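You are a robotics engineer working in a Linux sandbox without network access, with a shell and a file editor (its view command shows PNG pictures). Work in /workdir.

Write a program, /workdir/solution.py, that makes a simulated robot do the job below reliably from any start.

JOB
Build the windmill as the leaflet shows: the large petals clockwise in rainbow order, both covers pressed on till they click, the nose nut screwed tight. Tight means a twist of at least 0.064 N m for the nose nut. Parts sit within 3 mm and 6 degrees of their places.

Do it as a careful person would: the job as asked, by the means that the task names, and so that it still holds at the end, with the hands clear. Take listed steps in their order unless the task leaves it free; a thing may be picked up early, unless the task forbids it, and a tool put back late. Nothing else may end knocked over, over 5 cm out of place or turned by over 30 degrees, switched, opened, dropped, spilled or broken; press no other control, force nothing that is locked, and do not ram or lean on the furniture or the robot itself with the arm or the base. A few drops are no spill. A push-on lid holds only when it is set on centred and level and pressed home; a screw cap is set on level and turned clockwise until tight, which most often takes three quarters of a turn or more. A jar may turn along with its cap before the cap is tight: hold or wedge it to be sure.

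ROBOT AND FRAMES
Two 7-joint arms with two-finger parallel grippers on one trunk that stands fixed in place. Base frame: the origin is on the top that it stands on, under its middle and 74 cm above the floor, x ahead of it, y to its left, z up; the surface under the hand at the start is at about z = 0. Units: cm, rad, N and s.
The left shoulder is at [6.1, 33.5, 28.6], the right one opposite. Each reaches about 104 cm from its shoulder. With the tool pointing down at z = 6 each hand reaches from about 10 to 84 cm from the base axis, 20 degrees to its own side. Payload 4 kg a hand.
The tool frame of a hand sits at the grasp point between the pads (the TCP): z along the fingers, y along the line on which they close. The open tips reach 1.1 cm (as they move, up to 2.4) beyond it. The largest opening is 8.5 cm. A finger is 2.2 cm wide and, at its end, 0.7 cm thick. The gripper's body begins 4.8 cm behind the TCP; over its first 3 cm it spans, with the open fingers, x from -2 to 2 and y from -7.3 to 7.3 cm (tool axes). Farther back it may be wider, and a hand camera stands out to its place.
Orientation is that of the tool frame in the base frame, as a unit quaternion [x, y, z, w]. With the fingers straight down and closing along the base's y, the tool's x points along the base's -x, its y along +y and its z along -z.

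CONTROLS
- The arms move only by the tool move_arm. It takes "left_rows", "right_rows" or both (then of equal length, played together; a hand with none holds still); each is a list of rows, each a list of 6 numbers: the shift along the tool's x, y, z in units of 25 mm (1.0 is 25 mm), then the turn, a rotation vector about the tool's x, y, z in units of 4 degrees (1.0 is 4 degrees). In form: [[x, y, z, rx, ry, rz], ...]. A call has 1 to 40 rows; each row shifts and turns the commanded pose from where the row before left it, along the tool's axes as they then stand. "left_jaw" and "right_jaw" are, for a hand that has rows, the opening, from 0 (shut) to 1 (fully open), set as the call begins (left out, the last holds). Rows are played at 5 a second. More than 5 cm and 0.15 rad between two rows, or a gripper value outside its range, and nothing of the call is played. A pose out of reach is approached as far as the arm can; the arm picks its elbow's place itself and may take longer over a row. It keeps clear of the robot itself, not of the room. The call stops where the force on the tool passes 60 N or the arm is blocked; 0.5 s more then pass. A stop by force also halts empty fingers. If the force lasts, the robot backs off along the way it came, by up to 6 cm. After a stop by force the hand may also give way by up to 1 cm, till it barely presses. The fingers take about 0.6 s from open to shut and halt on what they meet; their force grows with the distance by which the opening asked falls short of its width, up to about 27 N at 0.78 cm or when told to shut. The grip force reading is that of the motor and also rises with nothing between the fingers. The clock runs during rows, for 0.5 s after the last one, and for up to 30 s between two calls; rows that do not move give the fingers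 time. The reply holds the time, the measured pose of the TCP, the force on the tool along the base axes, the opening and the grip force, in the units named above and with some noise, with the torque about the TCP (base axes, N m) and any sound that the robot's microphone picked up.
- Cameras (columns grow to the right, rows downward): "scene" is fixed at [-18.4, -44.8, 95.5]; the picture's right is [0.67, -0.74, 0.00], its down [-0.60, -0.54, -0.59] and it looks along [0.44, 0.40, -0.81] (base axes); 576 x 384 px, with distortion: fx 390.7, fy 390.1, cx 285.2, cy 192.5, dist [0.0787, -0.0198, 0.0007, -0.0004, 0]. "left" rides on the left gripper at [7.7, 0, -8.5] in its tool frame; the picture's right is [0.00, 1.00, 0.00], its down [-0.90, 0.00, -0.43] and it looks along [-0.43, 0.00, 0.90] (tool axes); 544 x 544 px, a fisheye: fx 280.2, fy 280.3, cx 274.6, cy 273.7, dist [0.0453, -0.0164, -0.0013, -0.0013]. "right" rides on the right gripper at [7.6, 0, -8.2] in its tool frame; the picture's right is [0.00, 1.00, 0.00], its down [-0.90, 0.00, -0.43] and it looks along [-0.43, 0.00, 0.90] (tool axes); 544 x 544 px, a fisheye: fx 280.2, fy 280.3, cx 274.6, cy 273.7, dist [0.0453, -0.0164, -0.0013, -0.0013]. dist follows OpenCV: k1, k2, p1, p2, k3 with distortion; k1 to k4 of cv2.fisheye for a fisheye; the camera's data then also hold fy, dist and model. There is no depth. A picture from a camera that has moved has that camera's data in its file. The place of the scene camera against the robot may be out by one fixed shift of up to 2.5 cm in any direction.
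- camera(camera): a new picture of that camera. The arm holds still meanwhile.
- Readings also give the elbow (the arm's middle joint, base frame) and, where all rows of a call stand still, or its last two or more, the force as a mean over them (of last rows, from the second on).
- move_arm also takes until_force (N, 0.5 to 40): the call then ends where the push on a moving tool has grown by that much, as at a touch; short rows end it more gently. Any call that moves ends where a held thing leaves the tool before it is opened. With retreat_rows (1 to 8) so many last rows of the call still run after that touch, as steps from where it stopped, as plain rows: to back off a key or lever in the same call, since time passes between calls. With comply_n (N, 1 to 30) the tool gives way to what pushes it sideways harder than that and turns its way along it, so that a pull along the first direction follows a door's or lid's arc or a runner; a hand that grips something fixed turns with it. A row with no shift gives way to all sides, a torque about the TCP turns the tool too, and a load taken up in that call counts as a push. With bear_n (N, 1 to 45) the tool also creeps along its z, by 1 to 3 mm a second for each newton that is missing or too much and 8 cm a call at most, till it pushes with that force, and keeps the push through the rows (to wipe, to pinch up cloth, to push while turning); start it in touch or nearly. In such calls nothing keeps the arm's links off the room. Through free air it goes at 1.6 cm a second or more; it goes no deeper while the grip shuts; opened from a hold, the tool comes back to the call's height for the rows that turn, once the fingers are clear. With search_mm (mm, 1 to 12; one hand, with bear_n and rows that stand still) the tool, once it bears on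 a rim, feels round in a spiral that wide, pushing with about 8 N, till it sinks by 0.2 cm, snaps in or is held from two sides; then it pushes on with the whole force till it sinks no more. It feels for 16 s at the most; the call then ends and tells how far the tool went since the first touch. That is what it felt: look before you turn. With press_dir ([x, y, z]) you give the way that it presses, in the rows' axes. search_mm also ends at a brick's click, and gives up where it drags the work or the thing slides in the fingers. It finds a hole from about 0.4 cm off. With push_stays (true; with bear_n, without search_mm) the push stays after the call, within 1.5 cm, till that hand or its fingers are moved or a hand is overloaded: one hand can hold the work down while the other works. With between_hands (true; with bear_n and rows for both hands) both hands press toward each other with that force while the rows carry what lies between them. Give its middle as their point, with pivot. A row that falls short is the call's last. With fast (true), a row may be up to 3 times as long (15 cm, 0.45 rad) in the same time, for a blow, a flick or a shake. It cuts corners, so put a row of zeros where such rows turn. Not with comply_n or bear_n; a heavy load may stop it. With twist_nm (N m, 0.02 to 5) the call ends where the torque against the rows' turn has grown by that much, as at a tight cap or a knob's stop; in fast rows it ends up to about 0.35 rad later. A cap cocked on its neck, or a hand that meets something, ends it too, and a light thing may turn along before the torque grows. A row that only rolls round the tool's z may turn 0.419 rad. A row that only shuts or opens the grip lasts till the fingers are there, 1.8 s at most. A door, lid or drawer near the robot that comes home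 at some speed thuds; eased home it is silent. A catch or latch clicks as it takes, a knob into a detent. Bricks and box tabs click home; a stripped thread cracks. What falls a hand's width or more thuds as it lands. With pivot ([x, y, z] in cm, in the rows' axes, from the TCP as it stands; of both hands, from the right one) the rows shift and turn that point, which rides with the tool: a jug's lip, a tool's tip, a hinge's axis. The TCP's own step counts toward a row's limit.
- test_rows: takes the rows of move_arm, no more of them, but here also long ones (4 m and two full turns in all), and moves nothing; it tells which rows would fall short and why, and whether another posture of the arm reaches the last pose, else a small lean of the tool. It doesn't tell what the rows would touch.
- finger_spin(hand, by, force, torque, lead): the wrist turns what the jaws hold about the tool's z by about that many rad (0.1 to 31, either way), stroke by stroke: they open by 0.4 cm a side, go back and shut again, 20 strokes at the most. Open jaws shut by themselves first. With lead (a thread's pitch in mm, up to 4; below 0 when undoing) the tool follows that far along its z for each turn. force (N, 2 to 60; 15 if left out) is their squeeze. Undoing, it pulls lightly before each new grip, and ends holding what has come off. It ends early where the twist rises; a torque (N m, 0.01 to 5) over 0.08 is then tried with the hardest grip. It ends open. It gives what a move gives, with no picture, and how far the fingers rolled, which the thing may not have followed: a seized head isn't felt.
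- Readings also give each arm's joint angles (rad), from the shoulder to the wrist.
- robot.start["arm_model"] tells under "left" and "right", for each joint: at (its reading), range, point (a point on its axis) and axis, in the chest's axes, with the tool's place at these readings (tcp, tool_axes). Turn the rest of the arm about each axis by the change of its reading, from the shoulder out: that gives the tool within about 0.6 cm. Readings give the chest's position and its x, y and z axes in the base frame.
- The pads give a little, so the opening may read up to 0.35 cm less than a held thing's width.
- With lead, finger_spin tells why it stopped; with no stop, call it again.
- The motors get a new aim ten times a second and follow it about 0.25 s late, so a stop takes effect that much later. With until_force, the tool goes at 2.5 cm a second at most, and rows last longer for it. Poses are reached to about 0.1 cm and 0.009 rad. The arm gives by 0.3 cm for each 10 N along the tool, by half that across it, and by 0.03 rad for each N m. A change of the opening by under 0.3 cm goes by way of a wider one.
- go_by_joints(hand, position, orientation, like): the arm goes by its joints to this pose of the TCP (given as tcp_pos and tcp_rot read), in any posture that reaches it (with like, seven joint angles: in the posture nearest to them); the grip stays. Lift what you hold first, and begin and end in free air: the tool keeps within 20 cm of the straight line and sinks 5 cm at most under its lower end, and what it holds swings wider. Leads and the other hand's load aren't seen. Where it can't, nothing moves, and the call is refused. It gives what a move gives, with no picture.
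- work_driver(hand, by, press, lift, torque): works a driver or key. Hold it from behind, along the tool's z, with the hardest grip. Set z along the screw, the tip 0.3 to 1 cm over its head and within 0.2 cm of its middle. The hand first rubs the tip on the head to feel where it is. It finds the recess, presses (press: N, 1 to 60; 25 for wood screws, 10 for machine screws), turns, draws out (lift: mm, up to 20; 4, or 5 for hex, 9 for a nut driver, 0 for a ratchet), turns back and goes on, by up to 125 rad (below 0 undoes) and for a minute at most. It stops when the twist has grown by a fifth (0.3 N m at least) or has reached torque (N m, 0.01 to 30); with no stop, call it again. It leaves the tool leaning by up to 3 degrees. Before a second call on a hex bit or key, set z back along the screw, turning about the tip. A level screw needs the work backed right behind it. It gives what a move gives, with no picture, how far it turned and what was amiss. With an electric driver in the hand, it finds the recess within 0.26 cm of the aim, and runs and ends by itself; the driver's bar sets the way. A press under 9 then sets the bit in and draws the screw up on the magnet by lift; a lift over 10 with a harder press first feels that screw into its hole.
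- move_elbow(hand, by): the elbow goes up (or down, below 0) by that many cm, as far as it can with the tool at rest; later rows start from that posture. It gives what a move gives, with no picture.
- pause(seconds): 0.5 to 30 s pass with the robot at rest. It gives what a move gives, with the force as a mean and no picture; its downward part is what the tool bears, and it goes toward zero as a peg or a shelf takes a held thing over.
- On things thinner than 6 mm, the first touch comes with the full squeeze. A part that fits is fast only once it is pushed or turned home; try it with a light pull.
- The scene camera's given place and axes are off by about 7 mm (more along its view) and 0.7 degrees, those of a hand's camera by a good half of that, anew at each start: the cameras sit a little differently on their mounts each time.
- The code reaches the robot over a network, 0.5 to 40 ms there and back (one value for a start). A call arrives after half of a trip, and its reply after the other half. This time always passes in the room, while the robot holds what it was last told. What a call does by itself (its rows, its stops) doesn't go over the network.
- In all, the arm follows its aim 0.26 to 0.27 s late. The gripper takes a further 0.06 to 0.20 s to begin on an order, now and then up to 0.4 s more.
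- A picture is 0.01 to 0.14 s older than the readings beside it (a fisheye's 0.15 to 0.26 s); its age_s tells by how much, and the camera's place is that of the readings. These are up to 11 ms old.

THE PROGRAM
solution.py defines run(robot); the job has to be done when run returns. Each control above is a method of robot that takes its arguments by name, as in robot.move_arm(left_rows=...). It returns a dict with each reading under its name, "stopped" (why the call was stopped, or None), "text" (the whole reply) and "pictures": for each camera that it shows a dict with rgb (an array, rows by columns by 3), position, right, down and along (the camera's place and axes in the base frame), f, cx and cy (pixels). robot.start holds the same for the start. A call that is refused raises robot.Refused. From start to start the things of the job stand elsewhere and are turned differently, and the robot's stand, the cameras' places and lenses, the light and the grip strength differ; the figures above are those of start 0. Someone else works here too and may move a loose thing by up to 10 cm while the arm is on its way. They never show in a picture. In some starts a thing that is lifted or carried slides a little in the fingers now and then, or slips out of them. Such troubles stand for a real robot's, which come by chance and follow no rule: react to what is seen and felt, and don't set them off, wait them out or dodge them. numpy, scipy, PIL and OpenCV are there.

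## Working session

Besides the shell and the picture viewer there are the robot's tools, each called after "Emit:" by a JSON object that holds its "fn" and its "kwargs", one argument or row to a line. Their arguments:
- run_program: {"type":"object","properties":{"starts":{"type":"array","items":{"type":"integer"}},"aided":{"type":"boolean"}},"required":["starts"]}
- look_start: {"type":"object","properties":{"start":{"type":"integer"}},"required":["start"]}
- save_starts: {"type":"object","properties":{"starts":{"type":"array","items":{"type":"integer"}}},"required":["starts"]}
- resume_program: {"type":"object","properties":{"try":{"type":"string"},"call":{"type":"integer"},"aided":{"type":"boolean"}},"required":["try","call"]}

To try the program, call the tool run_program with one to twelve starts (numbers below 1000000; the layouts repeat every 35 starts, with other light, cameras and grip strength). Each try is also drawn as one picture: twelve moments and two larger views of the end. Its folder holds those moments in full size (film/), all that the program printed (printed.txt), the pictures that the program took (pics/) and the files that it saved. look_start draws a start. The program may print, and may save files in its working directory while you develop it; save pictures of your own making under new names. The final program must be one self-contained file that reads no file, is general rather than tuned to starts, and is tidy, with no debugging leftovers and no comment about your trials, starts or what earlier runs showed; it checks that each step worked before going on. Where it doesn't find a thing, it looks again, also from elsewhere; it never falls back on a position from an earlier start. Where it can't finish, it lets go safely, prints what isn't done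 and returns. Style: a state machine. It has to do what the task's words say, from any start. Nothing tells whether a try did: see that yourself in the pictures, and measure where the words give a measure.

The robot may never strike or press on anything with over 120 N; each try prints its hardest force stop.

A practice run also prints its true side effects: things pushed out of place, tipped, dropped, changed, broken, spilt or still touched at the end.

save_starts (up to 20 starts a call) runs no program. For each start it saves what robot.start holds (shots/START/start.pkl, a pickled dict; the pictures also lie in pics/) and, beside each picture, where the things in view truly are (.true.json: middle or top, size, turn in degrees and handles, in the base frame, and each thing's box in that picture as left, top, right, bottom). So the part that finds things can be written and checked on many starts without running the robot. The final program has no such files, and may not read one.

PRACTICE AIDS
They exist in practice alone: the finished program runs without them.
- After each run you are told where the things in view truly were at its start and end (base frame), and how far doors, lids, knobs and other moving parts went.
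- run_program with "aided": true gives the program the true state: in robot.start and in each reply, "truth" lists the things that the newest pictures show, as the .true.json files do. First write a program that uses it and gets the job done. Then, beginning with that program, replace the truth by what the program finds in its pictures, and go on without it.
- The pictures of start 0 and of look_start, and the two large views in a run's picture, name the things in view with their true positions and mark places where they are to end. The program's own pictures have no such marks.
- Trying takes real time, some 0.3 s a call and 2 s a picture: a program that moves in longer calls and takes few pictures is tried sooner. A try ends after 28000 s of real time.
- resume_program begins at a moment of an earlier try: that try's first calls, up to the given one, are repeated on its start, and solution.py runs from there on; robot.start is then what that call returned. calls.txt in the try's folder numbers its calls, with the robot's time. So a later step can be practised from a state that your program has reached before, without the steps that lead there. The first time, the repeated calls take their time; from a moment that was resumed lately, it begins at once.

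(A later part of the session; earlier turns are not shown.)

```bash
cd /workdir && cat src/h_chain.py src/i_arm.py
```

```text
# ----------------------------------------------------------------------------------------------
# The arms: kinematics, room to move, paths
# ----------------------------------------------------------------------------------------------

UPPER_ARM, FOREARM, HAND_LENGTH = 42.08, 31.43, 30.95
JOINT_MAX = np.array([3.05, 2.19, 3.05, 2.53, 3.05, 2.04, 3.05])
JOINT_MIN = np.array([-3.05, -2.19, -3.05, 0.25, -3.05, -2.04, -3.05])
HALF_TURN = np.diag([-1.0, -1.0, 1.0])
HAND_BALLS = np.array([[0, 0, -26, 5], [0, 0, -21, 4.8], [0, 0, -16, 4.8], [0, 0, -11, 4.4], [0, 0, -6.5, 3.2],
                       [0, 4.8, -7, 2.7], [0, -4.8, -7, 2.7], [0, 4.8, -4, 2.7], [0, -4.8, -4, 2.7],
                       [8, 0, -9.8, 2.4], [-4, 0, -10, 2.8], [5.6, 2.5, -15.5, 2.8], [5.6, -2.5, -15.5, 2.8]])
ARM_RADII = np.array([5, 5, 5, 5, 6.2, 5, 4.8, 4.8, 4.8, 5.4])


def about(axis, angle):
    """Rotation matrices about y (axis 1) or z (axis 2), for an array of angles."""
    i, j = (axis + 1) % 3, (axis + 2) % 3
    out = np.zeros(np.shape(angle) + (3, 3))
    out[..., axis, axis] = 1
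    out[..., i, i] = out[..., j, j] = np.cos(angle)
    out[..., j, i] = np.sin(angle)
    out[..., i, j] = -np.sin(angle)
    return out


def joint_margin(q):
    return np.minimum(JOINT_MAX - q, q - JOINT_MIN).min(-1)


class Chain:
    """The kinematics of one arm. All methods but follow take arrays of postures or poses."""

    def __init__(self, side):
        self.sign = 1 if side == "left" else -1
        self.shoulder = np.array([6.0, 33.0 * self.sign, 28.58])
        self.senses = np.array([-self.sign, 1, self.sign, 1, self.sign, 1, self.sign])

    def forward(self, q):
        """The tool's pose, the elbow, the wrist and the joints' axes."""
        angles = np.asarray(q) * self.senses
        frames = list(itertools.accumulate((about(2 - k % 2, angles[..., k]) for k in range(7)), np.matmul))
        aside = -0.64 * self.sign * frames[2][..., 1]
        elbow = self.shoulder + 1.18 * self.sign * frames[0][..., 1] + UPPER_ARM * frames[1][..., 2] + aside
        wrist = elbow + aside + FOREARM * frames[3][..., 2]
        tool = np.zeros(angles.shape[:-1] + (4, 4))
        tool[..., :3, :3] = frames[6] @ HALF_TURN
        tool[..., :3, 3] = wrist + HAND_LENGTH * frames[5][..., 2]
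        tool[..., 3, 3] = 1
        axes = np.stack([frames[k][..., 2 - k % 2] * self.senses[k] for k in range(7)], -2)
        return tool, elbow, wrist, axes

    def backward(self, tool, swivel, wrist_flip):
        """The postures that reach a pose, with the elbow swung out of the upright plane by the swivel."""
        centre = tool[..., :3, 3] - HAND_LENGTH * tool[..., :3, 2]
        shoulder, wrist = self.shoulder, centre
        for _ in range(3):
            span, along = length(wrist - shoulder), unit(wrist - shoulder)
            bend = np.arccos(np.clip((span ** 2 - UPPER_ARM ** 2 - FOREARM ** 2) / (2 * UPPER_ARM * FOREARM), -1, 1))
            rise = np.arctan2(FOREARM * np.sin(bend), UPPER_ARM + FOREARM * np.cos(bend))[..., None]
            level = unit(np.cross(Z, along))
            out = np.cross(along, level) * np.cos(swivel)[..., None] + level * np.sin(swivel)[..., None]
            upper, hinge = along * np.cos(rise) + out * np.sin(rise), np.cross(out, along)
            ahead = np.where(np.cross(upper, hinge)[..., 2] < 0, -1, 1)
            first = np.arctan2(ahead * upper[..., 1], ahead * upper[..., 0])
            across = about(2, first)[..., 1]
            shoulder, wrist = self.shoulder + 1.18 * self.sign * across, centre + 1.28 * self.sign * hinge
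        third = np.arctan2((np.cross(across, hinge) * upper).sum(-1), (across * hinge).sum(-1))
        forearm = np.stack([np.cross(hinge, upper), hinge, upper], -1) @ about(1, bend)
        m = np.swapaxes(forearm, -1, -2) @ tool[..., :3, :3] @ HALF_TURN
        angles = (first, ahead * np.arccos(np.clip(upper[..., 2], -1, 1)), third, bend,
                  np.arctan2(wrist_flip * m[..., 1, 2], wrist_flip * m[..., 0, 2]),
                  wrist_flip * np.arccos(np.clip(m[..., 2, 2], -1, 1)),
                  np.arctan2(wrist_flip * m[..., 2, 1], -wrist_flip * m[..., 2, 0]))
        return np.stack(np.broadcast_arrays(*angles), -1) * self.senses

    def follow(self, q, goal):
        """The postures on the tool's straight way to a goal, each the least change from the last."""
        trail = [np.asarray(q, float)]
        for target in between(self.forward(q)[0], goal, 1.5, 0.08) + [goal]:
            tool, elbow, wrist, axes = self.forward(trail[-1])
            levers = tool[:3, 3] - np.array([self.shoulder] * 2 + [elbow] * 2 + [wrist] * 3)
            jacobian = np.r_[np.cross(axes, levers).T / 30, axes.T]
            error = np.r_[(target - tool)[:3, 3] / 30, turn_vector(target @ inverse(tool))]
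            trail.append(trail[-1] + jacobian.T @ np.linalg.solve(jacobian @ jacobian.T + 1e-4 * np.eye(6), error))
        return np.array(trail)

    def balls(self, q, on_hand):
        """Centres and radii of balls that cover the arm, with the given ones (in the tool frame) at the end."""
        tool, elbow, wrist, _ = self.forward(q)
        arm = [self.shoulder + (elbow - self.shoulder) * k for k in (0.3, 0.48, 0.65, 0.83, 1)]
        arm += [elbow + (wrist - elbow) * k for k in (0.2, 0.4, 0.6, 0.8, 1)]
        hand = on_hand[:, :3] @ np.swapaxes(tool[..., :3, :3], -1, -2) + tool[..., None, :3, 3]
        return np.concatenate([np.stack(arm, -2), hand], -2), np.r_[ARM_RADII, on_hand[:, 3]]


def between(start, goal, step, angle):
    """Evenly spaced poses on the straight way from one pose to another, the goal included."""
    spin = turn_vector(inverse(start) @ goal)
    way = goal[:3, 3] - start[:3, 3]
    n = max(1, math.ceil(max(length(way) / step, length(spin) / angle)))
    return [moved(start @ turn(spin * k / n), way * k / n) for k in range(1, n + 1)]


def to_box(points, low, high):
    return length(np.maximum(np.maximum(low - points, points - high), 0))


def to_post(points, foot, top):
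    return to_box(points, np.r_[foot[:2], 0], np.r_[foot[:2], top])


class Room:
    """What the arms keep away from. The walls are known by their distance from the cradle."""

    LEFT_WALL, FAR_WALL = 64.5, 43.0

    def __init__(self):
        self.axle = None
        self.leaflet = None
        self.rotor_top = 0.0

    def to_walls(self, points):
        if self.axle is None:
            return np.minimum(41 - points[..., 1], 68 - points[..., 0])
        return np.minimum(self.axle[1] + self.LEFT_WALL - points[..., 1], self.axle[0] + self.FAR_WALL - points[..., 0])

    def to_leaflet(self, points):
        if self.leaflet is not None:
            return LEAFLET.distances(apply(inverse(self.leaflet), points))
        if self.axle is None:
            return to_box(points, (47, -99, 0), (99, 99, 27))
        return to_box(points, self.axle + [18, 3, 0], self.axle + [45, 58, 27])

    def to_mast(self, points):
        foot = np.minimum(to_post(points, np.zeros(2), 1) - 5.2, to_box(points, (-12, -3.5, 0), (7.2, 3.5, 10)))
        return np.minimum(foot, to_post(points, (-2, 0), 120) - 2.5)

    def to_windmill(self, points):
        if self.axle is None:
            return points[..., 2] - 17
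        aside = length(points[..., :2] - self.axle[:2])
        rotor = np.hypot(np.maximum(aside - 13.5, 0), np.maximum(points[..., 2] - self.rotor_top, 0))
        return np.minimum(to_post(points, self.axle, 16) - 1.3, rotor)

    def to_furniture(self, points):
        return np.minimum(np.minimum(self.to_walls(points), self.to_leaflet(points)), self.to_mast(points))


class Trouble(Exception):
    """A step did not go as planned."""


ABOVE_PARTS = 5.5
PARKED = np.array([0, -0.3, 0, 1.0, 0, 1.2, np.pi / 2])
UPWARD = np.array([0, 2, 0, 0.6, 0, 0, 0])
SWIVELS, WRIST_FLIPS = (a.ravel() for a in np.meshgrid(np.radians(np.arange(-75, 76, 12.5)), [1, -1]))


class Arm:
    """One arm with its gripper and camera. load is the thing that it holds, placed in the tool frame."""

    def __init__(self, robot, side, room):
        self.robot, self.side, self.room = robot, side, room
        self.chain, self.camera = Chain(side), Camera(robot.start, side)
        self.other = self.load = self.grip = None
        self.read(robot.start)

    def read(self, reply):
        self.tool, self.q = tool_pose(reply, self.side), np.array(reply[self.side + "_joint angles"])
        self.opening = reply[self.side + "_gripper_width"]
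        self.force = np.array(reply[self.side + "_contact_force"])

    def call(self, control, **arguments):
        try:
            reply = getattr(self.robot, control)(**arguments)
        except self.robot.Refused as refusal:
            raise Trouble(f"{control} was refused: {refusal}") from None
        self.read(reply)
        self.other.read(reply)
        return reply

    @property
    def carried(self):
        return self.load.at(self.tool @ self.load.pose)

    @property
    def gripper(self):
        return Thing("gripper", gripper_in_view(self.opening), None, self.tool)

    def supposing(self, **changes):
        """A stand-in for planning, with some of the arm's state changed."""
        stand_in = copy.copy(self)
        vars(stand_in).update(changes)
        return stand_in

    @property
    def alone(self):
        """A stand-in that plans as if the other arm were parked."""
        return self.supposing(other=self.other.supposing(q=PARKED, load=None))

    def look(self):
        readings = self.call("pause", seconds=0.5)
        return View({**readings, "pictures": self.robot.camera(camera=self.side)["pictures"]}, self.camera)

    # Room to move

    def hand_balls(self):
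        tip, half = finger_reach(min(self.opening, FULL_OPENING)), self.opening / 2 + 0.6
        balls = [HAND_BALLS, [[0, side * half, tip - back, 1.7] for side in (-1, 1) for back in (1.1, 3)]]
        if self.load:
            points = self.load.cloud
            cells = np.unique(np.floor(points / 2.5), axis=0, return_inverse=True)[1].ravel()
            for cell in (points[cells == k] for k in range(cells.max() + 1)):
                balls.append([[*cell.mean(0), length(cell - cell.mean(0)).max()]])
        return np.concatenate(balls)

    def clearance(self, q, hand=None, with_other=True):
        """The least distance to anything, for each posture. Without hand balls, the gripper is left out."""
        centres, radii = self.chain.balls(q, HAND_BALLS[:3] if hand is None else hand)
        floor = centres[..., 2] - (3.0 if hand is None else ABOVE_PARTS)
        near = np.minimum(np.minimum(self.room.to_furniture(centres), self.room.to_windmill(centres)), floor)
        near = np.minimum(near, to_post(centres, self.other.chain.shoulder, 30) - 6.5)
        near[..., 5:] = np.minimum(near[..., 5:], to_post(centres[..., 5:, :], self.chain.shoulder, 30) - 6.5)
        own = length(centres[..., 10:, None, :] - centres[..., None, :4, :]).min(-1) - 6
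        near[..., 10:] = np.minimum(near[..., 10:], own)
        theirs, their_radii = self.other.chain.balls(self.other.q, self.other.hand_balls() if with_other else HAND_BALLS[:3])
        apart = cdist(centres.reshape(-1, 3), theirs) - their_radii - 1.5
        return (np.minimum(near, apart.min(1).reshape(near.shape)) - radii).min(-1)

    def postures(self, tools, hand=None):
        """For each pose, all postures that were tried, and the strain of each (infinite where it is no good)."""
        q = self.chain.backward(np.asarray(tools)[:, None], SWIVELS, WRIST_FLIPS)
        margin = joint_margin(q)
        good = margin > 0.07
        clear = self.clearance(q[good], hand)
        strain = np.full(margin.shape, np.inf)
        strain[good] = np.where(clear > 0, 0.3 * np.maximum(3 - clear, 0), np.inf)
        strain += 0.6 * np.abs(SWIVELS) + 5 * np.maximum(0.35 - margin, 0) + 3 * np.maximum(0.4 - np.abs(q[..., 5]), 0)
        return q, strain + 0.5 * (WRIST_FLIPS < 0)

    def effort(self, q):
        return 0.35 * np.abs(q - self.q).max(-1) + 0.1 * np.abs(q - self.q).sum(-1)

    def route(self, goal):
        """Postures between which the joints can run straight from here to the goal, or None."""
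        hand, ends = self.hand_balls(), np.array([self.q, goal])
        at_ends = self.clearance(ends, hand)

        def free(a, b):
            line = np.linspace(a, b, int(np.abs(b - a).max() / 0.05) + 3, axis=-2)
            from_ends = np.abs(line[..., None, :] - ends).max(-1)
            needed = np.minimum((at_ends - 0.3 + 6 * from_ends).min(-1), 1.5 - 0.1 * attempt)
            return (self.clearance(line, hand) > needed).all(-1)

        def shortened(way):
            if len(way) == 1:
                return []
            k = next(k for k in range(len(way) - 1, 0, -1) if k == 1 or free(way[0], way[k]))
            return [way[k]] + shortened(way[k:])

        random = np.random.default_rng(2)
        trees = [[self.q]], [[goal]]
        for attempt in range(10):
            tips = [np.array([branch[-1] for branch in tree]) for tree in trees]
            detours = [np.array([np.abs(np.diff(b, axis=0)).max(1).sum() for b in tree]) for tree in trees]
            lengths = 1.5 * cdist(*tips, "chebyshev") + detours[0][:, None] + detours[1]
            for i, j in zip(*np.unravel_index(np.argsort(lengths, axis=None)[:40], lengths.shape)):
                if free(tips[0][i], tips[1][j]):
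                    return shortened(trees[0][i] + trees[1][j][::-1])
            vias = self.q + (goal - self.q) * np.clip(random.uniform(-0.3, 1.3, (50, 1)), 0, 1)
            vias += 0.1 * (attempt + 1) * (random.normal(size=vias.shape) - np.outer(random.random(50), UPWARD))
            vias = vias[(joint_margin(vias) > 0.07) & (self.clearance(vias, hand) > 1.5)]
            for tree, tip, detour in zip(trees, tips, detours) if len(vias) else ():
                near = (cdist(vias, tip, "chebyshev") + 0.5 * detour).argmin(1)
                tree += [tree[k] + [via] for via, k, good in zip(vias, near, free(tip[near], vias)) if good]
        return None

    # Moves

    def travel(self, route):
        for q in route:
            self._swing(self.q, q)

    def go(self, goal):
        route = self.route(goal)
        if not route:
            raise Trouble(f"the {self.side} arm has no free way")
        self.travel(route)

    def _swing(self, start, goal):
        """Goes by the joints, in stretches that keep the tool near its straight way and that the robot accepts."""
        tools = self.chain.forward(np.linspace(start, goal, 15))[0]
        way, span = tools[:, :3, 3], np.abs(goal - start).max()
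        stray = length(way - np.linspace(way[0], way[-1], 15)).max()
        direct = stray < 13 and way[:, 2].min() > min(way[0, 2], way[-1, 2]) - 3 and span < 2.8
        if direct and self._jump(goal):
            return
        if span > 0.3:
            self._swing(start, (start + goal) / 2)
            self._swing((start + goal) / 2, goal)
        elif self.glide(*tools[7::7])["stopped"]:
            raise Trouble(f"the {self.side} arm was stopped on its way")

    def _jump(self, goal):
        target = self.chain.forward(goal)[0]
        for _ in range(3):
            try:
                reply = self.call("go_by_joints", hand=self.side, position=target[:3, 3].tolist(), like=goal.tolist(),
                                  orientation=Rotation.from_matrix(target[:3, :3]).as_quat().tolist())
            except Trouble as t:
                note("refused", self.side, self.q, goal, t)
                return False
            if reply["stopped"]:
                raise Trouble(f"the {self.side} arm was stopped: {reply['stopped']}")
            if gap(self.tool, target)[0] < 1.0:
                return True
        raise Trouble(f"the {self.side} arm did not arrive")

    def go_to_one_of(self, tools, costs):
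        """Goes to the pose that is best by its cost and by the arm's ease; tells whether there was one."""
        q, strain = self.postures(tools, self.hand_balls())
        total = strain + self.effort(q) + np.asarray(costs)[:, None]
        for k in np.argsort(total, axis=None)[:8]:
            route = np.isfinite(total.flat[k]) and self.route(q.reshape(-1, 7)[k])
            if route:
                self.travel(route)
                return True
        return False

    def park(self):
        goal = np.r_[PARKED[:6], np.clip(self.q[6], -2.5, 2.5)]
        if np.abs(self.q - goal).max() > 0.25:
            self.go(goal)

    def glide(self, *goals, step=1.5, opening=None, **limits):
        """Moves the tool straight through the goals, from where it is measured to be."""
        poses = [self.tool]
        for goal in goals:
            poses += between(poses[-1], goal, step, 0.06 * step)
        rows = [(untwist(inverse(a) @ b) / np.repeat([2.5, rad(4)], 3)).tolist() for a, b in zip(poses, poses[1:])]
        for k in range(0, len(rows), 40):
            reply = self.play(rows[k:k + 40], opening, **limits)
            if reply["stopped"]:
                break
        return reply

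    def settle(self, goal, **limits):
        """Glides to a pose slowly, and makes up for what it fell short."""
        for _ in range(4):
            reply = self.glide(goal, step=0.4, **limits)
            distance, angle = gap(self.tool, goal)
            if reply["stopped"] or distance < 0.06 and angle < 0.012:
                break

    def rise(self, least=0.0):
        """Goes straight up until the hand is in free air."""
        hand, trail, height = self.hand_balls(), [self.q], 0.0
        while height < least or self.clearance(trail[-1], hand) < 0.5 and height < 20:
            further = self.chain.follow(trail[-1], moved(self.tool, (height + 1) * Z))
            if joint_margin(further[-1]) < 0.03 or self.clearance(further[-1]) < min(self.clearance(self.q), 0) - 0.5:
                break
            trail, height = further, height + 1
        if height:
            self.glide(moved(self.tool, min(height, 2) * Z), moved(self.tool, height * Z))

    def play(self, rows, opening=None, **limits):
        jaw = {} if opening is None else {self.side + "_jaw": float(np.clip(opening / FULL_OPENING, 0, 1))}
        return self.call("move_arm", **{self.side + "_rows": rows}, **jaw, **limits)

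    def set_opening(self, opening):
        return self.play([[0.0] * 6] * 3, opening)


def looking(arm, spot, distance, yaw, lean):
    """The tool pose from which the camera has a spot a little above the middle of its picture."""
    axes = turn(Z * yaw) @ turn(-Y * lean) @ DOWN
    sight = np.array([-math.sin(rad(14)), 0, math.cos(rad(14))])
    return moved(axes, spot - apply(axes, arm.camera.mount[:3, 3] + distance * sight))


def look_at(arm, spot, distance, side=None, lean=0.0):
    """Takes a picture of a spot from as near the wished side and distance as the arm can get.

    The side is an angle; at zero the camera looks back toward the arm's shoulder."""
    back = math.atan2(*(arm.chain.shoulder - spot)[1::-1]) + (side or 0)
    choices = list(itertools.product(np.radians(np.arange(-180, 180, 15)), (-0.25, 0, 0.25), (1, 1.25, 1.6)))
    tools = [looking(arm, spot, distance * far, back + yaw, lean + more) for yaw, more, far in choices]
    costs = [(0 if side is None else 2 * abs(yaw)) + 2.5 * abs(more) + 3 * (far - 1) for yaw, more, far in choices]
    return arm.look() if arm.go_to_one_of(tools, costs) else None
```

```bash
cd /workdir && cat src/j_plan.py
```

```text
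# ----------------------------------------------------------------------------------------------
# Grips and plans
# ----------------------------------------------------------------------------------------------

PAD = 1.1
PLAY, RELEASE = 0.9, 0.6
PASSING_COST, RESTING_COST = 12, 18


@dataclass(eq=False)
class Grip:
    """pose: the tool in the part's frame. fitting: the part can be built in with this grip."""

    pose: np.ndarray
    width: float
    cost: float
    fitting: bool

    @property
    def opening(self):
        return min(self.width + PLAY, FULL_OPENING)


def pinch(frame, width, lean, cost, fitting):
    """A grip across the frame's y, from its z, with the pads' lowest corners level with its origin.

    With a lean above zero the hand leans toward x, and its camera rides on top."""
    side = 1 if lean >= 0 else -1
    inset = max(PAD - 1.2 * abs(lean), 0.3)
    tool = frame @ shift(side * inset) @ turn(Y * lean) @ DOWN @ shift(side * PAD, 0, -finger_reach(width))
    return Grip(tool, width, cost, fitting)


def edge_pinches(outline, width, depth, cost):
    """Grips on a sheet, from all round its edge."""
    normal = ring_normal(outline)
    for before, point, after in list(zip(np.roll(outline, 2, 0), outline, np.roll(outline, -2, 0)))[::3]:
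        out = unit(np.cross(after - before, normal))
        for side in (normal, -normal):
            yield pinch(pose(point - depth * out, np.array([np.cross(side, out), side, out]).T), width, 0, cost, False)


def face_pinches(petal, frame, width, span, height):
    """Grips on two faces of a petal's head or peg, from all round, as deep as the blade, table and socket allow."""
    points = apply(inverse(frame), np.r_[petal.shape.cloud, petal.shape.points])
    neck = 0.16 * (petal.shape is LARGE_PETAL) * (points[:, 0] > span / 2 + 0.02)
    blade = points[(np.abs(points[:, 1]) > width / 2 + 0.04 - neck) & (np.abs(points[:, 1]) < width / 2 + 1.8)]
    face = box(np.linspace(-span / 2, span / 2, 15), [0], np.linspace(0, height, 15))
    offsets = np.arange(-1.5, 1.51, 0.05)

    def clearing(plane, aside, margin):
        """How far back the fingertips stay to clear a plane, given as the row that yields heights above it."""
        return (margin - plane[3] - offsets * plane[0] + PAD * abs(plane[0]) + aside * abs(plane[1])) / plane[2]

    for lean in np.radians(np.arange(-180, 180, 12)):
        axes, fitting = turn(Y * lean), height > 0 and abs(lean) < rad(62)
        table = (petal.pose @ frame @ axes)[2]
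        (u, _, v), (face_u, _, face_v) = apply(axes.T, blade).T, apply(axes.T, face).T
        tips = np.maximum(np.where(np.abs(u - offsets[:, None]) < PAD + 0.15, v + 0.18, -9).max(1), face_v.min() + 0.35)
        if fitting:
            tips = np.maximum(tips, clearing(axes[2], 0, 0.3))
        if table[2] > 0.3:
            tips = np.maximum(tips, clearing(table, (width + PLAY) / 2 + 0.7, 0.15))
        contact = ((np.abs(face_u - offsets[:, None]) < PAD) & (face_v > tips[:, None])).mean(1)
        k = np.argmax(contact - 0.04 * np.abs(offsets - face_u.mean()))
        for side in (0, np.pi) if contact[k] > 0.12 else ():
            tool = frame @ axes @ shift(offsets[k], 0, tips[k] + finger_reach(width)) @ DOWN @ turn(Z * side)
            yield Grip(tool, width, 5 * max(0.7 - contact[k], 0) + min(abs(lean), 1), fitting)


def grips(part):
    shape = part.shape
    if shape.blades:
        return [*face_pinches(part, np.eye(4), HEAD_WIDTH, HEAD_LENGTH, HEAD_TOP),
                *face_pinches(part, turn(Z * np.pi / 2), HEAD_LENGTH, HEAD_WIDTH, HEAD_TOP),
                *face_pinches(part, turn(Z * np.pi / 2), 1.2, 0.78, -1.55),
                *edge_pinches(shape.blades[0], 0.2, 2.0, 0.5)]
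    width, floor = {COLLAR: (1.8, 0.22), NUT: (2.6, 0.2), LARGE_HUB: (2.2, 2.15), SMALL_HUB: (2.2, 2.15),
                    LARGE_COVER: (2.36, 0.47), SMALL_COVER: (2.36, 0.47)}[shape]
    found = [pinch(shift(z=floor), width, lean, 1.5 * abs(lean) + (lean < 0), shape is not NUT or lean == 0)
             for lean in np.radians([0, 12, 24, 33, 42, 52, 62, -35, -48, -60])]
    radius, height = shape.corners[:, 0].max(), shape.corners[:, 2].max()
    if 2 * radius < FULL_OPENING - 0.3:
        underside = shift(z=min(height - 0.2, 1.0)) @ turn(X * np.pi)
        found += [pinch(underside, 2 * radius, lean, 1 + abs(lean), False) for lean in np.radians([0, 30, 60])]
    if radius > 2:
        found += list(edge_pinches(circle(radius, 0.15), 0.3, 1.4, 2))[:2]
    return found


def hand_gap(tool, opening, points):
    """How near the gripper comes to the points, up to 1 cm."""
    local = apply(inverse(tool), points)
    local = local[(np.abs(local - [2, 0, -11]) < [8.5, 9, 14.5]).all(1)]
    return gripper_bulk(opening).distances(local).min(initial=1.0)


def off_table(tool, opening):
    corners = gripper_bulk(opening).corners
    return (apply(tool, corners)[:, 2] > np.where(corners[:, 2] > -1, 0.08, 0.6)).all()


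def crowding(way, opening, things):
    """How tight the gripper's way is among the things; infinite where it would touch one."""
    tools = [way[0]] + [t for a, b in zip(way, way[1:]) for t in between(a, b, 1.5, 0.1)]
    total = 0.0
    for thing in neighbours(way[0][:3, 3], things, 20):
        cloud = thing.cloud
        for tool in tools:
            least = hand_gap(tool, opening, cloud) if tool is tools[0] else min(least, hand_gap(tool, opening, cloud))
            if least < 0.08:
                return np.inf
        total += 3 * max(0.8 - least, 0)
    return total


def suits(part, tool, grip):
    """Whether the fingers come in past the part and close on nothing but the faces meant."""
    cloud = part.cloud
    return (hand_gap(tool, grip.width + 0.2, cloud) > 0.03
            and all(hand_gap(tool @ shift(z=-back), grip.opening, cloud) > 0.08 for back in (0, 1, 2)))


@dataclass(eq=False)
class Reach:
    """A straight way in from free air. way runs from the target outward; q is the posture at its outer end."""

    cost: float
    choice: int = -1
    way: list = None
    q: np.ndarray = None


def way_out(arm, q, first):
    """The way from a posture, first along a vector and then up into free air, and the posture there."""
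    hand = arm.hand_balls()
    way, trail = [arm.chain.forward(q)[0]], [q]
    for step in [first] + [3 * Z] * 6:
        way.append(moved(way[-1], step))
        trail = arm.chain.follow(trail[-1], way[-1])
        if joint_margin(trail).min() < 0.05 or arm.clearance(trail).min() < -0.5:
            break
        if arm.clearance(trail[-1], hand) > 0.5:
            return way, trail[-1]
    return None, None


def best_reach(arm, tools, costs, first_step, hindrance, limit=np.inf):
    """The cheapest of these tool poses that the arm can get to. hindrance(k, way) adds to a pose's cost."""
    best = Reach(limit)
    if not len(tools):
        return best
    q, strain = arm.postures(tools)
    total = strain + 0.3 * arm.effort(q) + np.asarray(costs)[:, None]
    for k in np.argsort(total.min(1)):
        if total[k].min() >= best.cost:
            break
        hindered = hindrance(k, [tools[k], moved(tools[k], first_step(k))])
        for j in np.argsort(total[k])[:5]:
            if total[k, j] + hindered >= best.cost:
                break
            way, outer = way_out(arm, q[k, j], first_step(k))
            if way:
                best = Reach(total[k, j] + hindered, k, way, outer)
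    return best


def backward(tool, distance):
    return -distance * tool[:3, 2]


def spins_of(shape):
    return SPINS[:1] if shape.blades else SPINS


def plan_pick(arm, part, grip, things, limit):
    """The best way for an arm to take this grip on a part."""
    tools = [part.pose @ spin @ grip.pose for spin in spins_of(part.shape)]
    tools = [t for t in tools if off_table(t, grip.opening) and off_table(t, grip.width)]

    def hindrance(k, way):
        if not suits(part, tools[k], grip):
            return np.inf
        return crowding(way, grip.opening, things) + crowding([way[0], moved(way[0], 7 * Z)], grip.width, things) / 4

    return best_reach(arm.supposing(opening=grip.opening), tools, [grip.cost + 0.8 * (1 + t[2, 2]) for t in tools],
                      lambda k: backward(tools[k], 8), hindrance, limit)


def plan_fit(arm, seats, things, costs=0.0, limit=np.inf):
    """The best way to bring a load straight down into one of the seats, and the empty hand back out."""
    load, width = arm.load, arm.grip.width
    tools = [seat @ inverse(load.pose) for seat in seats]
    costs = costs + np.array([0 if off_table(t, width + RELEASE) else np.inf for t in tools])
    rise = AXLE_TOP + 3 - seats[0][2, 3] if load.shape in LEVELS and seats[0][2, 3] > 2 else 6

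    def hindrance(k, way):
        way_back = [tools[k], moved(tools[k], backward(tools[k], 8))]
        return (crowding(way, width, things) + crowding(way_back, width + RELEASE, things)) / 2

    return best_reach(arm, tools, costs, lambda k: rise * Z, hindrance, limit)


def is_covered(part, things):
    """Whether the windmill's petals are in the way of lifting a part straight up."""
    lifted = np.concatenate([part.cloud[::4] + k * Z for k in np.arange(1, 9, 0.3)])
    above = [t for t in things if t.shape is ROTOR or t.shape in HUBS and t.pose[2, 3] > 5]
    return any(t.distances(lifted).min() < 0.15 for t in neighbours(part.middle, above, part.shape.radius + 6))


def partners(arm):
    """The fitting grips that a second hand can take on a load: (cost, grip, its pose in the first hand's frame)."""
    load, width, found = arm.load, arm.grip.width, []
    closed, opened = (gripper_bulk(w).cloud for w in (width, width + PLAY))
    for grip, spin in itertools.product(grips(load.at(shift(z=20))), spins_of(load.shape)[::3]):
        tool = load.pose @ spin @ grip.pose
        if grip.fitting and tool[2, 2] < 0.1 and grip.cost < 0.9:
            least = min([hand_gap(tool @ shift(z=-back), grip.opening, closed) for back in (0, 1.5, 3, 6)]
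                        + [hand_gap(tool, grip.width, opened - back * Z) for back in (0, 1.5, 3, 6)])
            if least > 0.25 and suits(load, tool, grip):
                found.append((2 * grip.cost + 4 * (1 - least) + abs(tool[2, 2] + 0.6), grip, tool))
    return sorted(found, key=lambda entry: entry[0])


def plan_take(arms, part, things, onward):
    """The best way to pick a part up, as (cost, arm, grip, reach). onward(arm, limit) is the cost of what follows."""
    best = (np.inf, None, None, None)
    for grip, arm in itertools.product(sorted(grips(part), key=lambda g: (not g.fitting, g.cost)), arms):
        idle = arm.alone
        reach = plan_pick(idle, part, grip, things, best[0])
        if reach.way:
            loaded = idle.supposing(load=part.at(inverse(grip.pose)), grip=grip, opening=grip.width)
            cost = reach.cost + onward(loaded, best[0] - reach.cost)
            if cost < best[0]:
                best = (cost, arm, grip, reach)
    return best


def resting_places(part, bench, near):
    """Poses on free stretches of the table, well away from the windmill, with their costs."""
    shape = part.shape
    spots = box(np.arange(14, 62, 3), bench.foot[1] + np.arange(-51, 52, 3), [1])
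    room = np.min([thing.distances(spots) - 4 * (thing.shape in (LEAFLET, PLINTH, MAST)) for thing in bench.others(part)], 0)
    room = np.minimum(room, length(spots[:, :2] - bench.foot[:2]) - 18) - shape.radius
    costs = 0.08 * length(spots - near) + np.maximum(4.5 - room, 0) + np.where(room > 1.5, 0, np.inf)
    seats, totals = [], []
    for k in np.argsort(costs)[:6]:
        for (order, rest), spin in itertools.product(enumerate(shape.rests), SPINS[::2]):
            seat = spin @ rest
            seats.append(moved(seat, [*(spots[k] - apply(seat, shape.middle))[:2], -lowest_point(shape, seat)]))
            totals.append(costs[k] + 8 * (order > 0))
    return seats, np.array(totals)


def plan_pass(giver, tool_in_giver, grip):
    """Where two hands can meet: (the giver's posture, the taker's reach), or None."""
    taker, random = giver.other, np.random.default_rng(4)
    theirs = backward(tool_in_giver, 1)
    side = unit(-Z - theirs) * giver.chain.sign
    up = unit(theirs - Z + 0.01 * np.cross(side, [0.6, 0.8, 0]))
    meeting = pose(giver.load.middle, np.array([np.cross(side, up), side, up]).T)
    angles = random.normal(size=(500, 3)) * [0.45, 0.5, 0.2]
    places = [pose(random.uniform([20, -32, 10], [58, 32, 26]), r) for r in Rotation.from_euler("ZYX", angles).as_matrix()]
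    tools = np.array(places) @ inverse(meeting)
    ready = taker.alone.supposing(opening=grip.opening)
    q, strain = giver.postures(tools, giver.hand_balls())
    total = strain.min(1) + ready.postures(tools @ tool_in_giver, ready.hand_balls())[1].min(1)
    total += np.array([0.15 * p[2, 3] + 3 * (length(p[:2, 3] - giver.room.axle[:2]) < 20) for p in places])
    for k in np.argsort(total)[:12]:
        posture, target = q[k, strain[k].argmin()], tools[k] @ tool_in_giver
        if np.isfinite(total[k]):
            waiting = giver.supposing(q=posture)
            reach = best_reach(ready.supposing(other=waiting), [target], [0], lambda _: backward(target, 11), lambda *_: 0)
            if reach.way:
                there = taker.supposing(q=taker.chain.follow(reach.q, target)[-1], opening=grip.width)
                if way_out(giver.supposing(other=there, load=None), posture, backward(tools[k], 11))[0]:
                    return posture, reach
    return None
```

```bash
cd /workdir && cat src/k_job.py; cat fake.py
```

```text
# ----------------------------------------------------------------------------------------------
# The job, as a state machine
# ----------------------------------------------------------------------------------------------

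HELD = np.array([0.2, 0.03, 0.008, 0.01, 0.1, 0.01])
SLIPPED = np.array([0.6, 0.06, 0.6, 0.05, 0.3, 0.05])
TRIES = 8


class State(enum.Enum):
    SURVEY, CHOOSE, SEARCH, PICK, DECIDE, HAND_OVER, REST, FIT, RECOVER, FINISH = range(10)


class Job:
    def __init__(self, robot):
        self.robot, self.bench, self.room = robot, Bench(), Room()
        self.arms = left, right = Arm(robot, "left", self.room), Arm(robot, "right", self.room)
        left.other, right.other = right, left
        self.part = self.arm = self.reach = None
        self.clearing = False
        self.clear_of_rotor = set()
        self.troubles = collections.Counter()

    def run(self, state=State.SURVEY):
        while state:
            try:
                state = getattr(self, state.name.lower())()
            except Trouble as trouble:
                print(f"{self.part.name if self.part else 'start'}: {trouble}")
                self.troubles[self.part] += 1
                state = State.RECOVER if self.troubles[self.part] < TRIES else State.FINISH

    # Looking

    def screens(self, arm):
        """What may hide things from an arm's camera, besides its own gripper."""
        return [arm.other.gripper] + [a.carried for a in self.arms if a.load]

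    def look(self, arm):
        view = arm.look()
        self.bench.notice(view, self.screens(arm))
        return view

    def look_round(self):
        """Pictures of the whole table, and of the axle from near by."""
        views = []
        for arm in self.arms:
            arm.other.park()
            s = arm.chain.sign
            for spot, distance, side, lean in (((10, 36 * s, 0), 40, 120, -10), ((-12, 34 * s, 0), 38, 60, -10),
                                               ((-10, 4 * s, 0), 38, 30, -10), ((0, 0, 9), 20, 70, 20),
                                               ((0, 0, 9), 20, -70, 20)):
                views.append(look_at(arm, self.room.axle + spot, distance, rad(side * s), rad(lean)))
        return [view for view in views if view]

    def survey(self):
        views = [View(self.robot.start, arm.camera) for arm in self.arms]
        for view in views:
            mount_from_fingers(view)
        cradle = find_cradle(views)
        if not cradle:
            raise Trouble("the cradle is not in sight")
        self.room.axle = cradle.pose[:3, 3]
        views += self.look_round()
        self.bench.calibrate(cradle, views)
        self.room.axle, self.room.leaflet = self.bench.foot, self.bench.leaflet.pose
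        self.bench.find_parts(self.bench.parts, views)
        return State.CHOOSE

    def nearest_arm(self, spot):
        return min(self.arms, key=lambda arm: abs(length(spot - arm.chain.shoulder) - 45))

    def search(self):
        """Looks for the parts that are missing: round the place where one was last seen, else all over."""
        bench = self.bench
        lost = [p for p in bench.parts if p.pose is None]
        spot = bench.last_seen.pop(lost[0], None)
        if spot is None:
            views = self.look_round()
        else:
            arm = self.nearest_arm(spot)
            arm.other.park()
            views = [look_at(arm, spot * [1, 1, 0], 30, rad(side), rad(10)) for side in (70, -70)]
            views = [view for view in views if view]
        for view in views:
            bench.notice(view, [])
        lost = [p for p in bench.parts if p.pose is None]
        bench.find_parts(lost, views)
        self.clear_of_rotor -= set(lost)
        if spot is None and lost[0].pose is None:
            raise Trouble(f"the {lost[0].name} is not in sight")
        return State.CHOOSE

    def measure_hold(self, arm, views):
        """Finds how the load sits in the fingers."""
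        if arm.opening < max(0.07, arm.grip.width - 0.6):
            self.let_fall(arm)
        others = neighbours(arm.carried.middle, self.bench.others(), 20) + [arm.other.gripper]
        pads = arm.tool @ shift(z=1.6)
        sight = apply(inverse(pads), views[0].eye)
        axes = pads @ turn(Y * math.atan2(sight[0], sight[2]))
        count = support(arm.carried, views, others)[1]
        if count < max(0.7 * support(arm.carried, views, [])[1], 25):
            note("hold hidden", count)
            return
        fits = [refine(arm.carried, views, others, HELD, axes), refine(arm.carried, views, others, SLIPPED, axes)]
        marks = [likeness(fit, views, others) for fit in fits]
        note("hold", count, np.round(marks, 2), *[untwist(inverse(axes) @ f.pose @ inverse(arm.carried.pose) @ axes).round(3) for f in fits])
        best = fits[int(marks[1] > marks[0] + (0.2 if len(views) == 1 else 0))]
        if max(marks) > 0.3:
            arm.load = best.at(inverse(arm.tool) @ best.pose)

    def let_fall(self, arm):
        self.bench.lose(self.part, arm.carried.middle)
        arm.load = None
        raise Trouble("it is no longer in the fingers")

    # Planning

    def rotor(self):
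        return Thing("rotor", ROTOR, None, self.bench.axle.pose)

    def cost_of_fitting(self, arm, limit):
        """What it takes to get a load built in: straight away, by way of the other hand, or of the table."""
        things = self.bench.others(self.part)
        cost = plan_fit(arm, self.bench.seats(self.part), things, limit=limit).cost if arm.grip.fitting else limit
        if cost > PASSING_COST and limit > PASSING_COST:
            cost = min([cost] + [PASSING_COST + entry[0] for entry in partners(arm)])
        if cost > RESTING_COST:
            cost = min(cost, RESTING_COST + self.cost_of_resting(arm, cost - RESTING_COST))
        return cost

    def cost_of_resting(self, arm, limit):
        seats, costs = resting_places(self.part, self.bench, self.part.middle)
        return plan_fit(arm, seats, self.bench.others(self.part), costs, limit).cost

    def in_the_way(self, part):
        """Whether the part could not be picked up any more once the large petals are on."""
        things = self.bench.others(part) + [self.rotor()]
        return length(part.middle[:2] - self.bench.foot[:2]) < 30 and (
            is_covered(part, things) or plan_take(self.arms, part, things, lambda arm, _: 0)[0] > 3 + plan_take(
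                self.arms, part, things[:-1], lambda arm, _: 0)[0])

    def choose(self):
        bench = self.bench
        waiting = [p for p in bench.parts if p not in bench.built]
        if not waiting:
            return State.FINISH
        self.part, self.clearing = waiting[0], False
        if any(p.pose is None for p in waiting):
            return State.SEARCH
        if self.part.shape is LARGE_PETAL:
            for part in waiting[1:]:
                if part not in self.clear_of_rotor and self.in_the_way(part):
                    self.part, self.clearing = part, True
                    if plan_take(self.arms, part, bench.others(part), self.cost_of_resting)[1]:
                        break
                    self.part, self.clearing = waiting[0], False
                self.clear_of_rotor.add(part)
        onward = self.cost_of_resting if self.clearing else self.cost_of_fitting
        cost, self.arm, grip, self.reach = plan_take(self.arms, self.part, bench.others(self.part), onward)
        if not self.arm:
            bench.lose(self.part)
            raise Trouble("there is no way to pick it up")
        self.arm.grip = grip
        note("CHOOSE", self.part.name, "clearing" * self.clearing, self.arm.side, "cost %.1f" % cost, "w", grip.width, "dir", (-grip.pose[:3, 2]).round(2))
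        return State.PICK

    # Handling

    def pick(self):
        arm, part, grip, way = self.arm, self.part, self.arm.grip, self.reach.way
        held = inverse(way[0]) @ part.pose
        arm.other.park()
        if abs(arm.opening - grip.opening) > 0.2:
            arm.set_opening(grip.opening)
        arm.go(self.reach.q)
        views = [self.look(arm)]
        if part.pose is not None:
            arm.glide(*way[-2:0:-1], way[0] @ shift(z=-3), until_force=10)
            views.append(self.look(arm))
        if part.pose is not None:
            others = self.bench.near(part)
            upright = not part.shape.blades and tilt_of(part.pose) < 0.02 and part.pose[2, 3] < 0.05
            seen = refine(part, views, others, STANDING if upright else FREE)
            if not upright:
                firmer = refine(seen, views + [v for v in self.bench.sightings[part] if v not in views], others)
                note("firmer", "%.2f %.2f" % (likeness(seen, views, others), likeness(firmer, views, others)), untwist(inverse(seen.pose) @ firmer.pose).round(3))
                seen = firmer if likeness(firmer, views, others) > likeness(seen, views, others) - 0.12 else seen
            note("pick", "%.2f" % likeness(seen, views, others), untwist(inverse(part.pose) @ seen.pose).round(3))
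            if likeness(seen, views, others) < LIKELY or gap(seen.pose, part.pose)[0] > 0.6:
                self.bench.lose(part)
            else:
                part.pose = seen.pose if part.shape.blades or not upright else moved(part.pose, (seen.pose - part.pose)[:3, 3])
        if any(p.pose is None for p in self.bench.parts):
            raise Trouble("something is no longer where it was")
        target = part.pose @ inverse(held)
        arm.glide(target @ shift(z=-1.6))
        arm.settle(target, until_force=6)
        note("at", untwist(inverse(target) @ arm.tool).round(3))
        if gap(arm.tool, target)[0] > 0.25:
            self.bench.lose(part)
            raise Trouble("the fingers met something on their way in")
        self.take(arm, part, part.pose, held)
        arm.rise(5)
        return State.DECIDE

    def take(self, arm, part, place, held):
        """Shuts the fingers on a part, which they centre and square between them."""
        error = untwist(inverse(arm.tool) @ place @ inverse(held)) * [1, 0, 1, 0, 1, 0]
        arm.set_opening(0)
        note("shut", arm.opening, "of", arm.grip.width, arm.force)
        if not -0.45 < arm.opening - arm.grip.width < 0.3:
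            arm.set_opening(arm.grip.opening)
            if part.pose is not None:
                self.bench.lose(part)
            raise Trouble("the fingers did not close on it as they should")
        arm.load, part.pose = part.at(twist(error) @ held), None

    def decide(self):
        """With the part in hand: on to its seat, to the other hand, or back onto the table."""
        arm, bench = self.arm, self.bench
        self.measure_hold(arm, [self.look(arm)])
        if self.clearing:
            return State.REST
        if arm.grip.fitting:
            self.reach = plan_fit(arm.alone, [moved(s, 0.25 * Z) for s in bench.seats(self.part)], bench.others(), limit=PASSING_COST + 3)
            if self.reach.way:
                return State.FIT
        return State.HAND_OVER if partners(arm) else State.REST

    def hand_over(self):
        giver, taker, part = self.arm, self.arm.other, self.part
        for _, grip, relative in partners(giver)[:4]:
            meeting = plan_pass(giver, relative, grip)
            if meeting:
                break
        else:
            return State.REST
        posture, reach = meeting
        held = inverse(relative) @ giver.load.pose
        taker.grip = grip
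        giver.go(posture)
        taker.set_opening(grip.opening)
        taker.go(reach.q)
        taker.glide(*reach.way[-2:0:-1], giver.carried.pose @ inverse(held) @ shift(z=-4), until_force=10)
        self.measure_hold(giver, [giver.look(), taker.look()])
        target = giver.carried.pose @ inverse(held)
        taker.glide(target @ shift(z=-2))
        taker.settle(target, until_force=6)
        note("at", untwist(inverse(target) @ taker.tool).round(3))
        if gap(taker.tool, target)[0] > 0.25:
            raise Trouble("the second hand did not get to it")
        self.take(taker, part, giver.carried.pose, held)
        self.arm = taker
        self.release(giver, PLAY, 11)
        giver.park()
        return State.DECIDE

    def release(self, arm, by=RELEASE, back=8):
        arm.set_opening(arm.grip.width + by)
        arm.load = None
        arm.glide(arm.tool @ shift(z=-back))

    def rest(self):
        """Lays the part on a free stretch of the table, so that it is easy to pick up again."""
        arm, part, bench = self.arm, self.part, self.bench
        seats, costs = resting_places(part, bench, arm.carried.middle)
        for _ in range(8):
            reach = plan_fit(arm.alone, seats, bench.others(), costs)
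            if not reach.way:
                raise Trouble("there is no place to lay it down")
            onward = lambda a, _: 0 if a.grip.width == (HEAD_WIDTH if part.shape is LARGE_PETAL else 0.2) or not part.shape.blades else np.inf
            if plan_take(self.arms, part.at(seats[reach.choice]), bench.others() + [self.rotor()], onward)[0] < 3:
                break
            costs[reach.choice] += 10
        arm.other.park()
        arm.go(reach.q)
        self.measure_hold(arm, [self.look(arm)])
        target = seats[reach.choice] @ inverse(arm.load.pose)
        arm.glide(moved(target, 0.8 * Z))
        arm.glide(moved(target, -0.15 * Z), step=0.2, until_force=2.5)
        place = arm.carried.pose
        note("rest", untwist(inverse(seats[reach.choice]) @ place).round(3), arm.force)
        self.release(arm)
        bench.place(part, moved(place, -lowest_point(part.shape, place) * Z))
        self.clear_of_rotor.add(part)
        view = self.look(arm)
        arm.rise()
        return State.CHOOSE

    def fit(self):
        arm, part, bench, reach = self.arm, self.part, self.bench, self.reach
        hub = bench.hub_of(part) if part.shape in HUBS else None
        entry = PEG_LENGTH if hub else AXLE_TOP - LEVELS[part.shape]

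        def tool_at(height):
            return moved(bench.seats(part)[reach.choice] @ inverse(arm.load.pose), height * Z)

        arm.other.park()
        arm.go(reach.q)
        arm.glide(*[t for t in reach.way[-2:0:-1] if t[2, 3] > tool_at(entry + 2)[2, 3]], tool_at(entry + 1.0), until_force=8)
        view = self.look(arm)
        self.measure_hold(arm, [view])
        if part.shape is NUT:
            note("nut in hand", untwist(arm.load.pose @ arm.grip.pose))
            arm.load = part.at(pose(arm.load.pose[:3, 3], inverse(arm.grip.pose)[:3, :3]))
        if hub:
            before = hub.pose
            seen = bench.follow_hub(hub, [view], self.screens(arm))
            note("hub", None if seen is None else untwist(inverse(before) @ seen).round(3))
        seat = bench.seats(part)[reach.choice]
        gates = [entry] if hub else [] if part.shape is NUT else [entry, entry - AXLE_TOP + AXLE_SHOULDER]
        offsets = iter([(0, 0)] * 2 + [r * np.array([np.cos(a), np.sin(a)]) for r in (0.14, 0.28) for a in np.arange(6) * 2.1 + np.arange(6) // 3])
        aside = next(offsets)
        for gate in gates:
            while True:
                arm.settle(moved(tool_at(gate + 0.3), [*aside, 0]), until_force=6)
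                reply = arm.glide(moved(tool_at(gate - 0.45), [*aside, 0]), step=0.15, until_force=4)
                note("gate", np.round(aside, 2), reply["stopped"], untwist(inverse(seat) @ arm.carried.pose).round(3), arm.force)
                if not reply["stopped"]:
                    break
                aside = next(offsets, None)
                if aside is None:
                    raise Trouble("it does not go in")
        if not gates:
            arm.settle(tool_at(entry + 0.3))
        for _ in range(3):
            reply = arm.glide(moved(tool_at(0.6), [*aside, 0]), step=0.5, until_force=6) if entry > 2.5 and (arm.carried.pose - seat)[2, 3] > 0.7 else None
            reply = arm.glide(moved(tool_at(-0.3), [*aside, 0]), step=0.15, until_force=4)
            note("down", reply["stopped"], untwist(inverse(seat) @ arm.carried.pose).round(3), arm.force, extra(reply)[bool(reply["stopped"]):])
            if (arm.carried.pose - seat)[2, 3] < 0.3:
                break
        if part.shape in (LARGE_COVER, SMALL_COVER):
            down = arm.tool[:3, :3].T @ -Z
            for k in range(14):
                reply = arm.play([[*(down * 0.1 / 2.5), 0, 0, 0]] * 2 + [[0] * 6] * 3)
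                note("press", k, reply["stopped"], untwist(inverse(seat) @ arm.carried.pose).round(3), arm.force, reply[arm.side + "_torque"], arm.opening, extra(reply))
                if arm.force[2] > 42 or reply["stopped"]:
                    break
            for j in range(k + 1):
                reply = arm.play([[*(-down * 0.2 / 2.5), 0, 0, 0]] + [[0] * 6] * 2)
                note("ease", untwist(inverse(seat) @ arm.carried.pose).round(3), arm.force)
                if arm.force[2] < 2:
                    break
        if part.shape is NUT:
            for _ in range(7):
                reply = arm.call("finger_spin", hand=arm.side, by=9, force=20, torque=0.07, lead=0.8)
                note("spin", reply["stopped"], (arm.tool[:3, 3] - bench.foot), arm.tool[:3, 2], arm.force, arm.opening, extra(reply))
                arm.look()
                if len(extra(reply)) > 2 + ("truth" in reply["text"]):
                    break
        elif (arm.carried.pose - seat)[2, 3] > 0.5:
            arm.look()
            raise Trouble("it did not go down into its seat")
        self.release(arm)
        bench.build_in(part, seat)
        self.room.rotor_top = max(p.cloud[:, 2].max() for p in bench.built) if len(bench.built) > 2 else 0
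        view = self.look(arm)
        if part.shape in SOCKETS or hub:
            bench.follow_hub(hub or part, [view], [])
        seen = refine(part, [view], bench.near(part), FREE / 3)
        note("seated", "%.2f" % likeness(seen, [view], bench.near(part)), untwist(inverse(part.pose) @ seen.pose).round(3))
        arm.rise()
        return State.CHOOSE

    def recover(self):
        for arm in self.arms:
            if arm.load:
                arm.rise(3)
            else:
                arm.glide(arm.tool @ shift(z=-5)) if arm.clearance(arm.q, arm.hand_balls()) < 0 else None
                arm.rise()
        return State.DECIDE if self.arm and self.arm.load else State.CHOOSE

    def finish(self):
        for arm in self.arms:
            arm.park()
        print("not done:", [p.name for p in self.bench.parts if p not in self.bench.built])


def run(robot):
    Job(robot).run()
# kinematic stand-in for the robot: checks planning offline
class Fake:
    class Refused(Exception): pass
    def __init__(s,st): s.start=st; s.o=dict(st); s.ch={h:Chain(h) for h in('left','right')}
    def setq(s,h,q):
        T=s.ch[h].forward(q)[0]; s.o[h+'_joint angles']=list(q); s.o[h+'_tcp_pos']=list(T[:3,3]); s.o[h+'_tcp_rot']=list(Rotation.from_matrix(T[:3,:3]).as_quat())
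    def go_by_joints(s,hand,position,orientation,like):
        s.o['t']=round(s.o['t']+.7+2.9*np.abs(np.array(like)-s.o[hand+'_joint angles']).max(),1); s.setq(hand,np.array(like)); return dict(s.o)
    def pause(s,seconds): return dict(s.o)
    def camera(s,camera): return dict(s.o)
```

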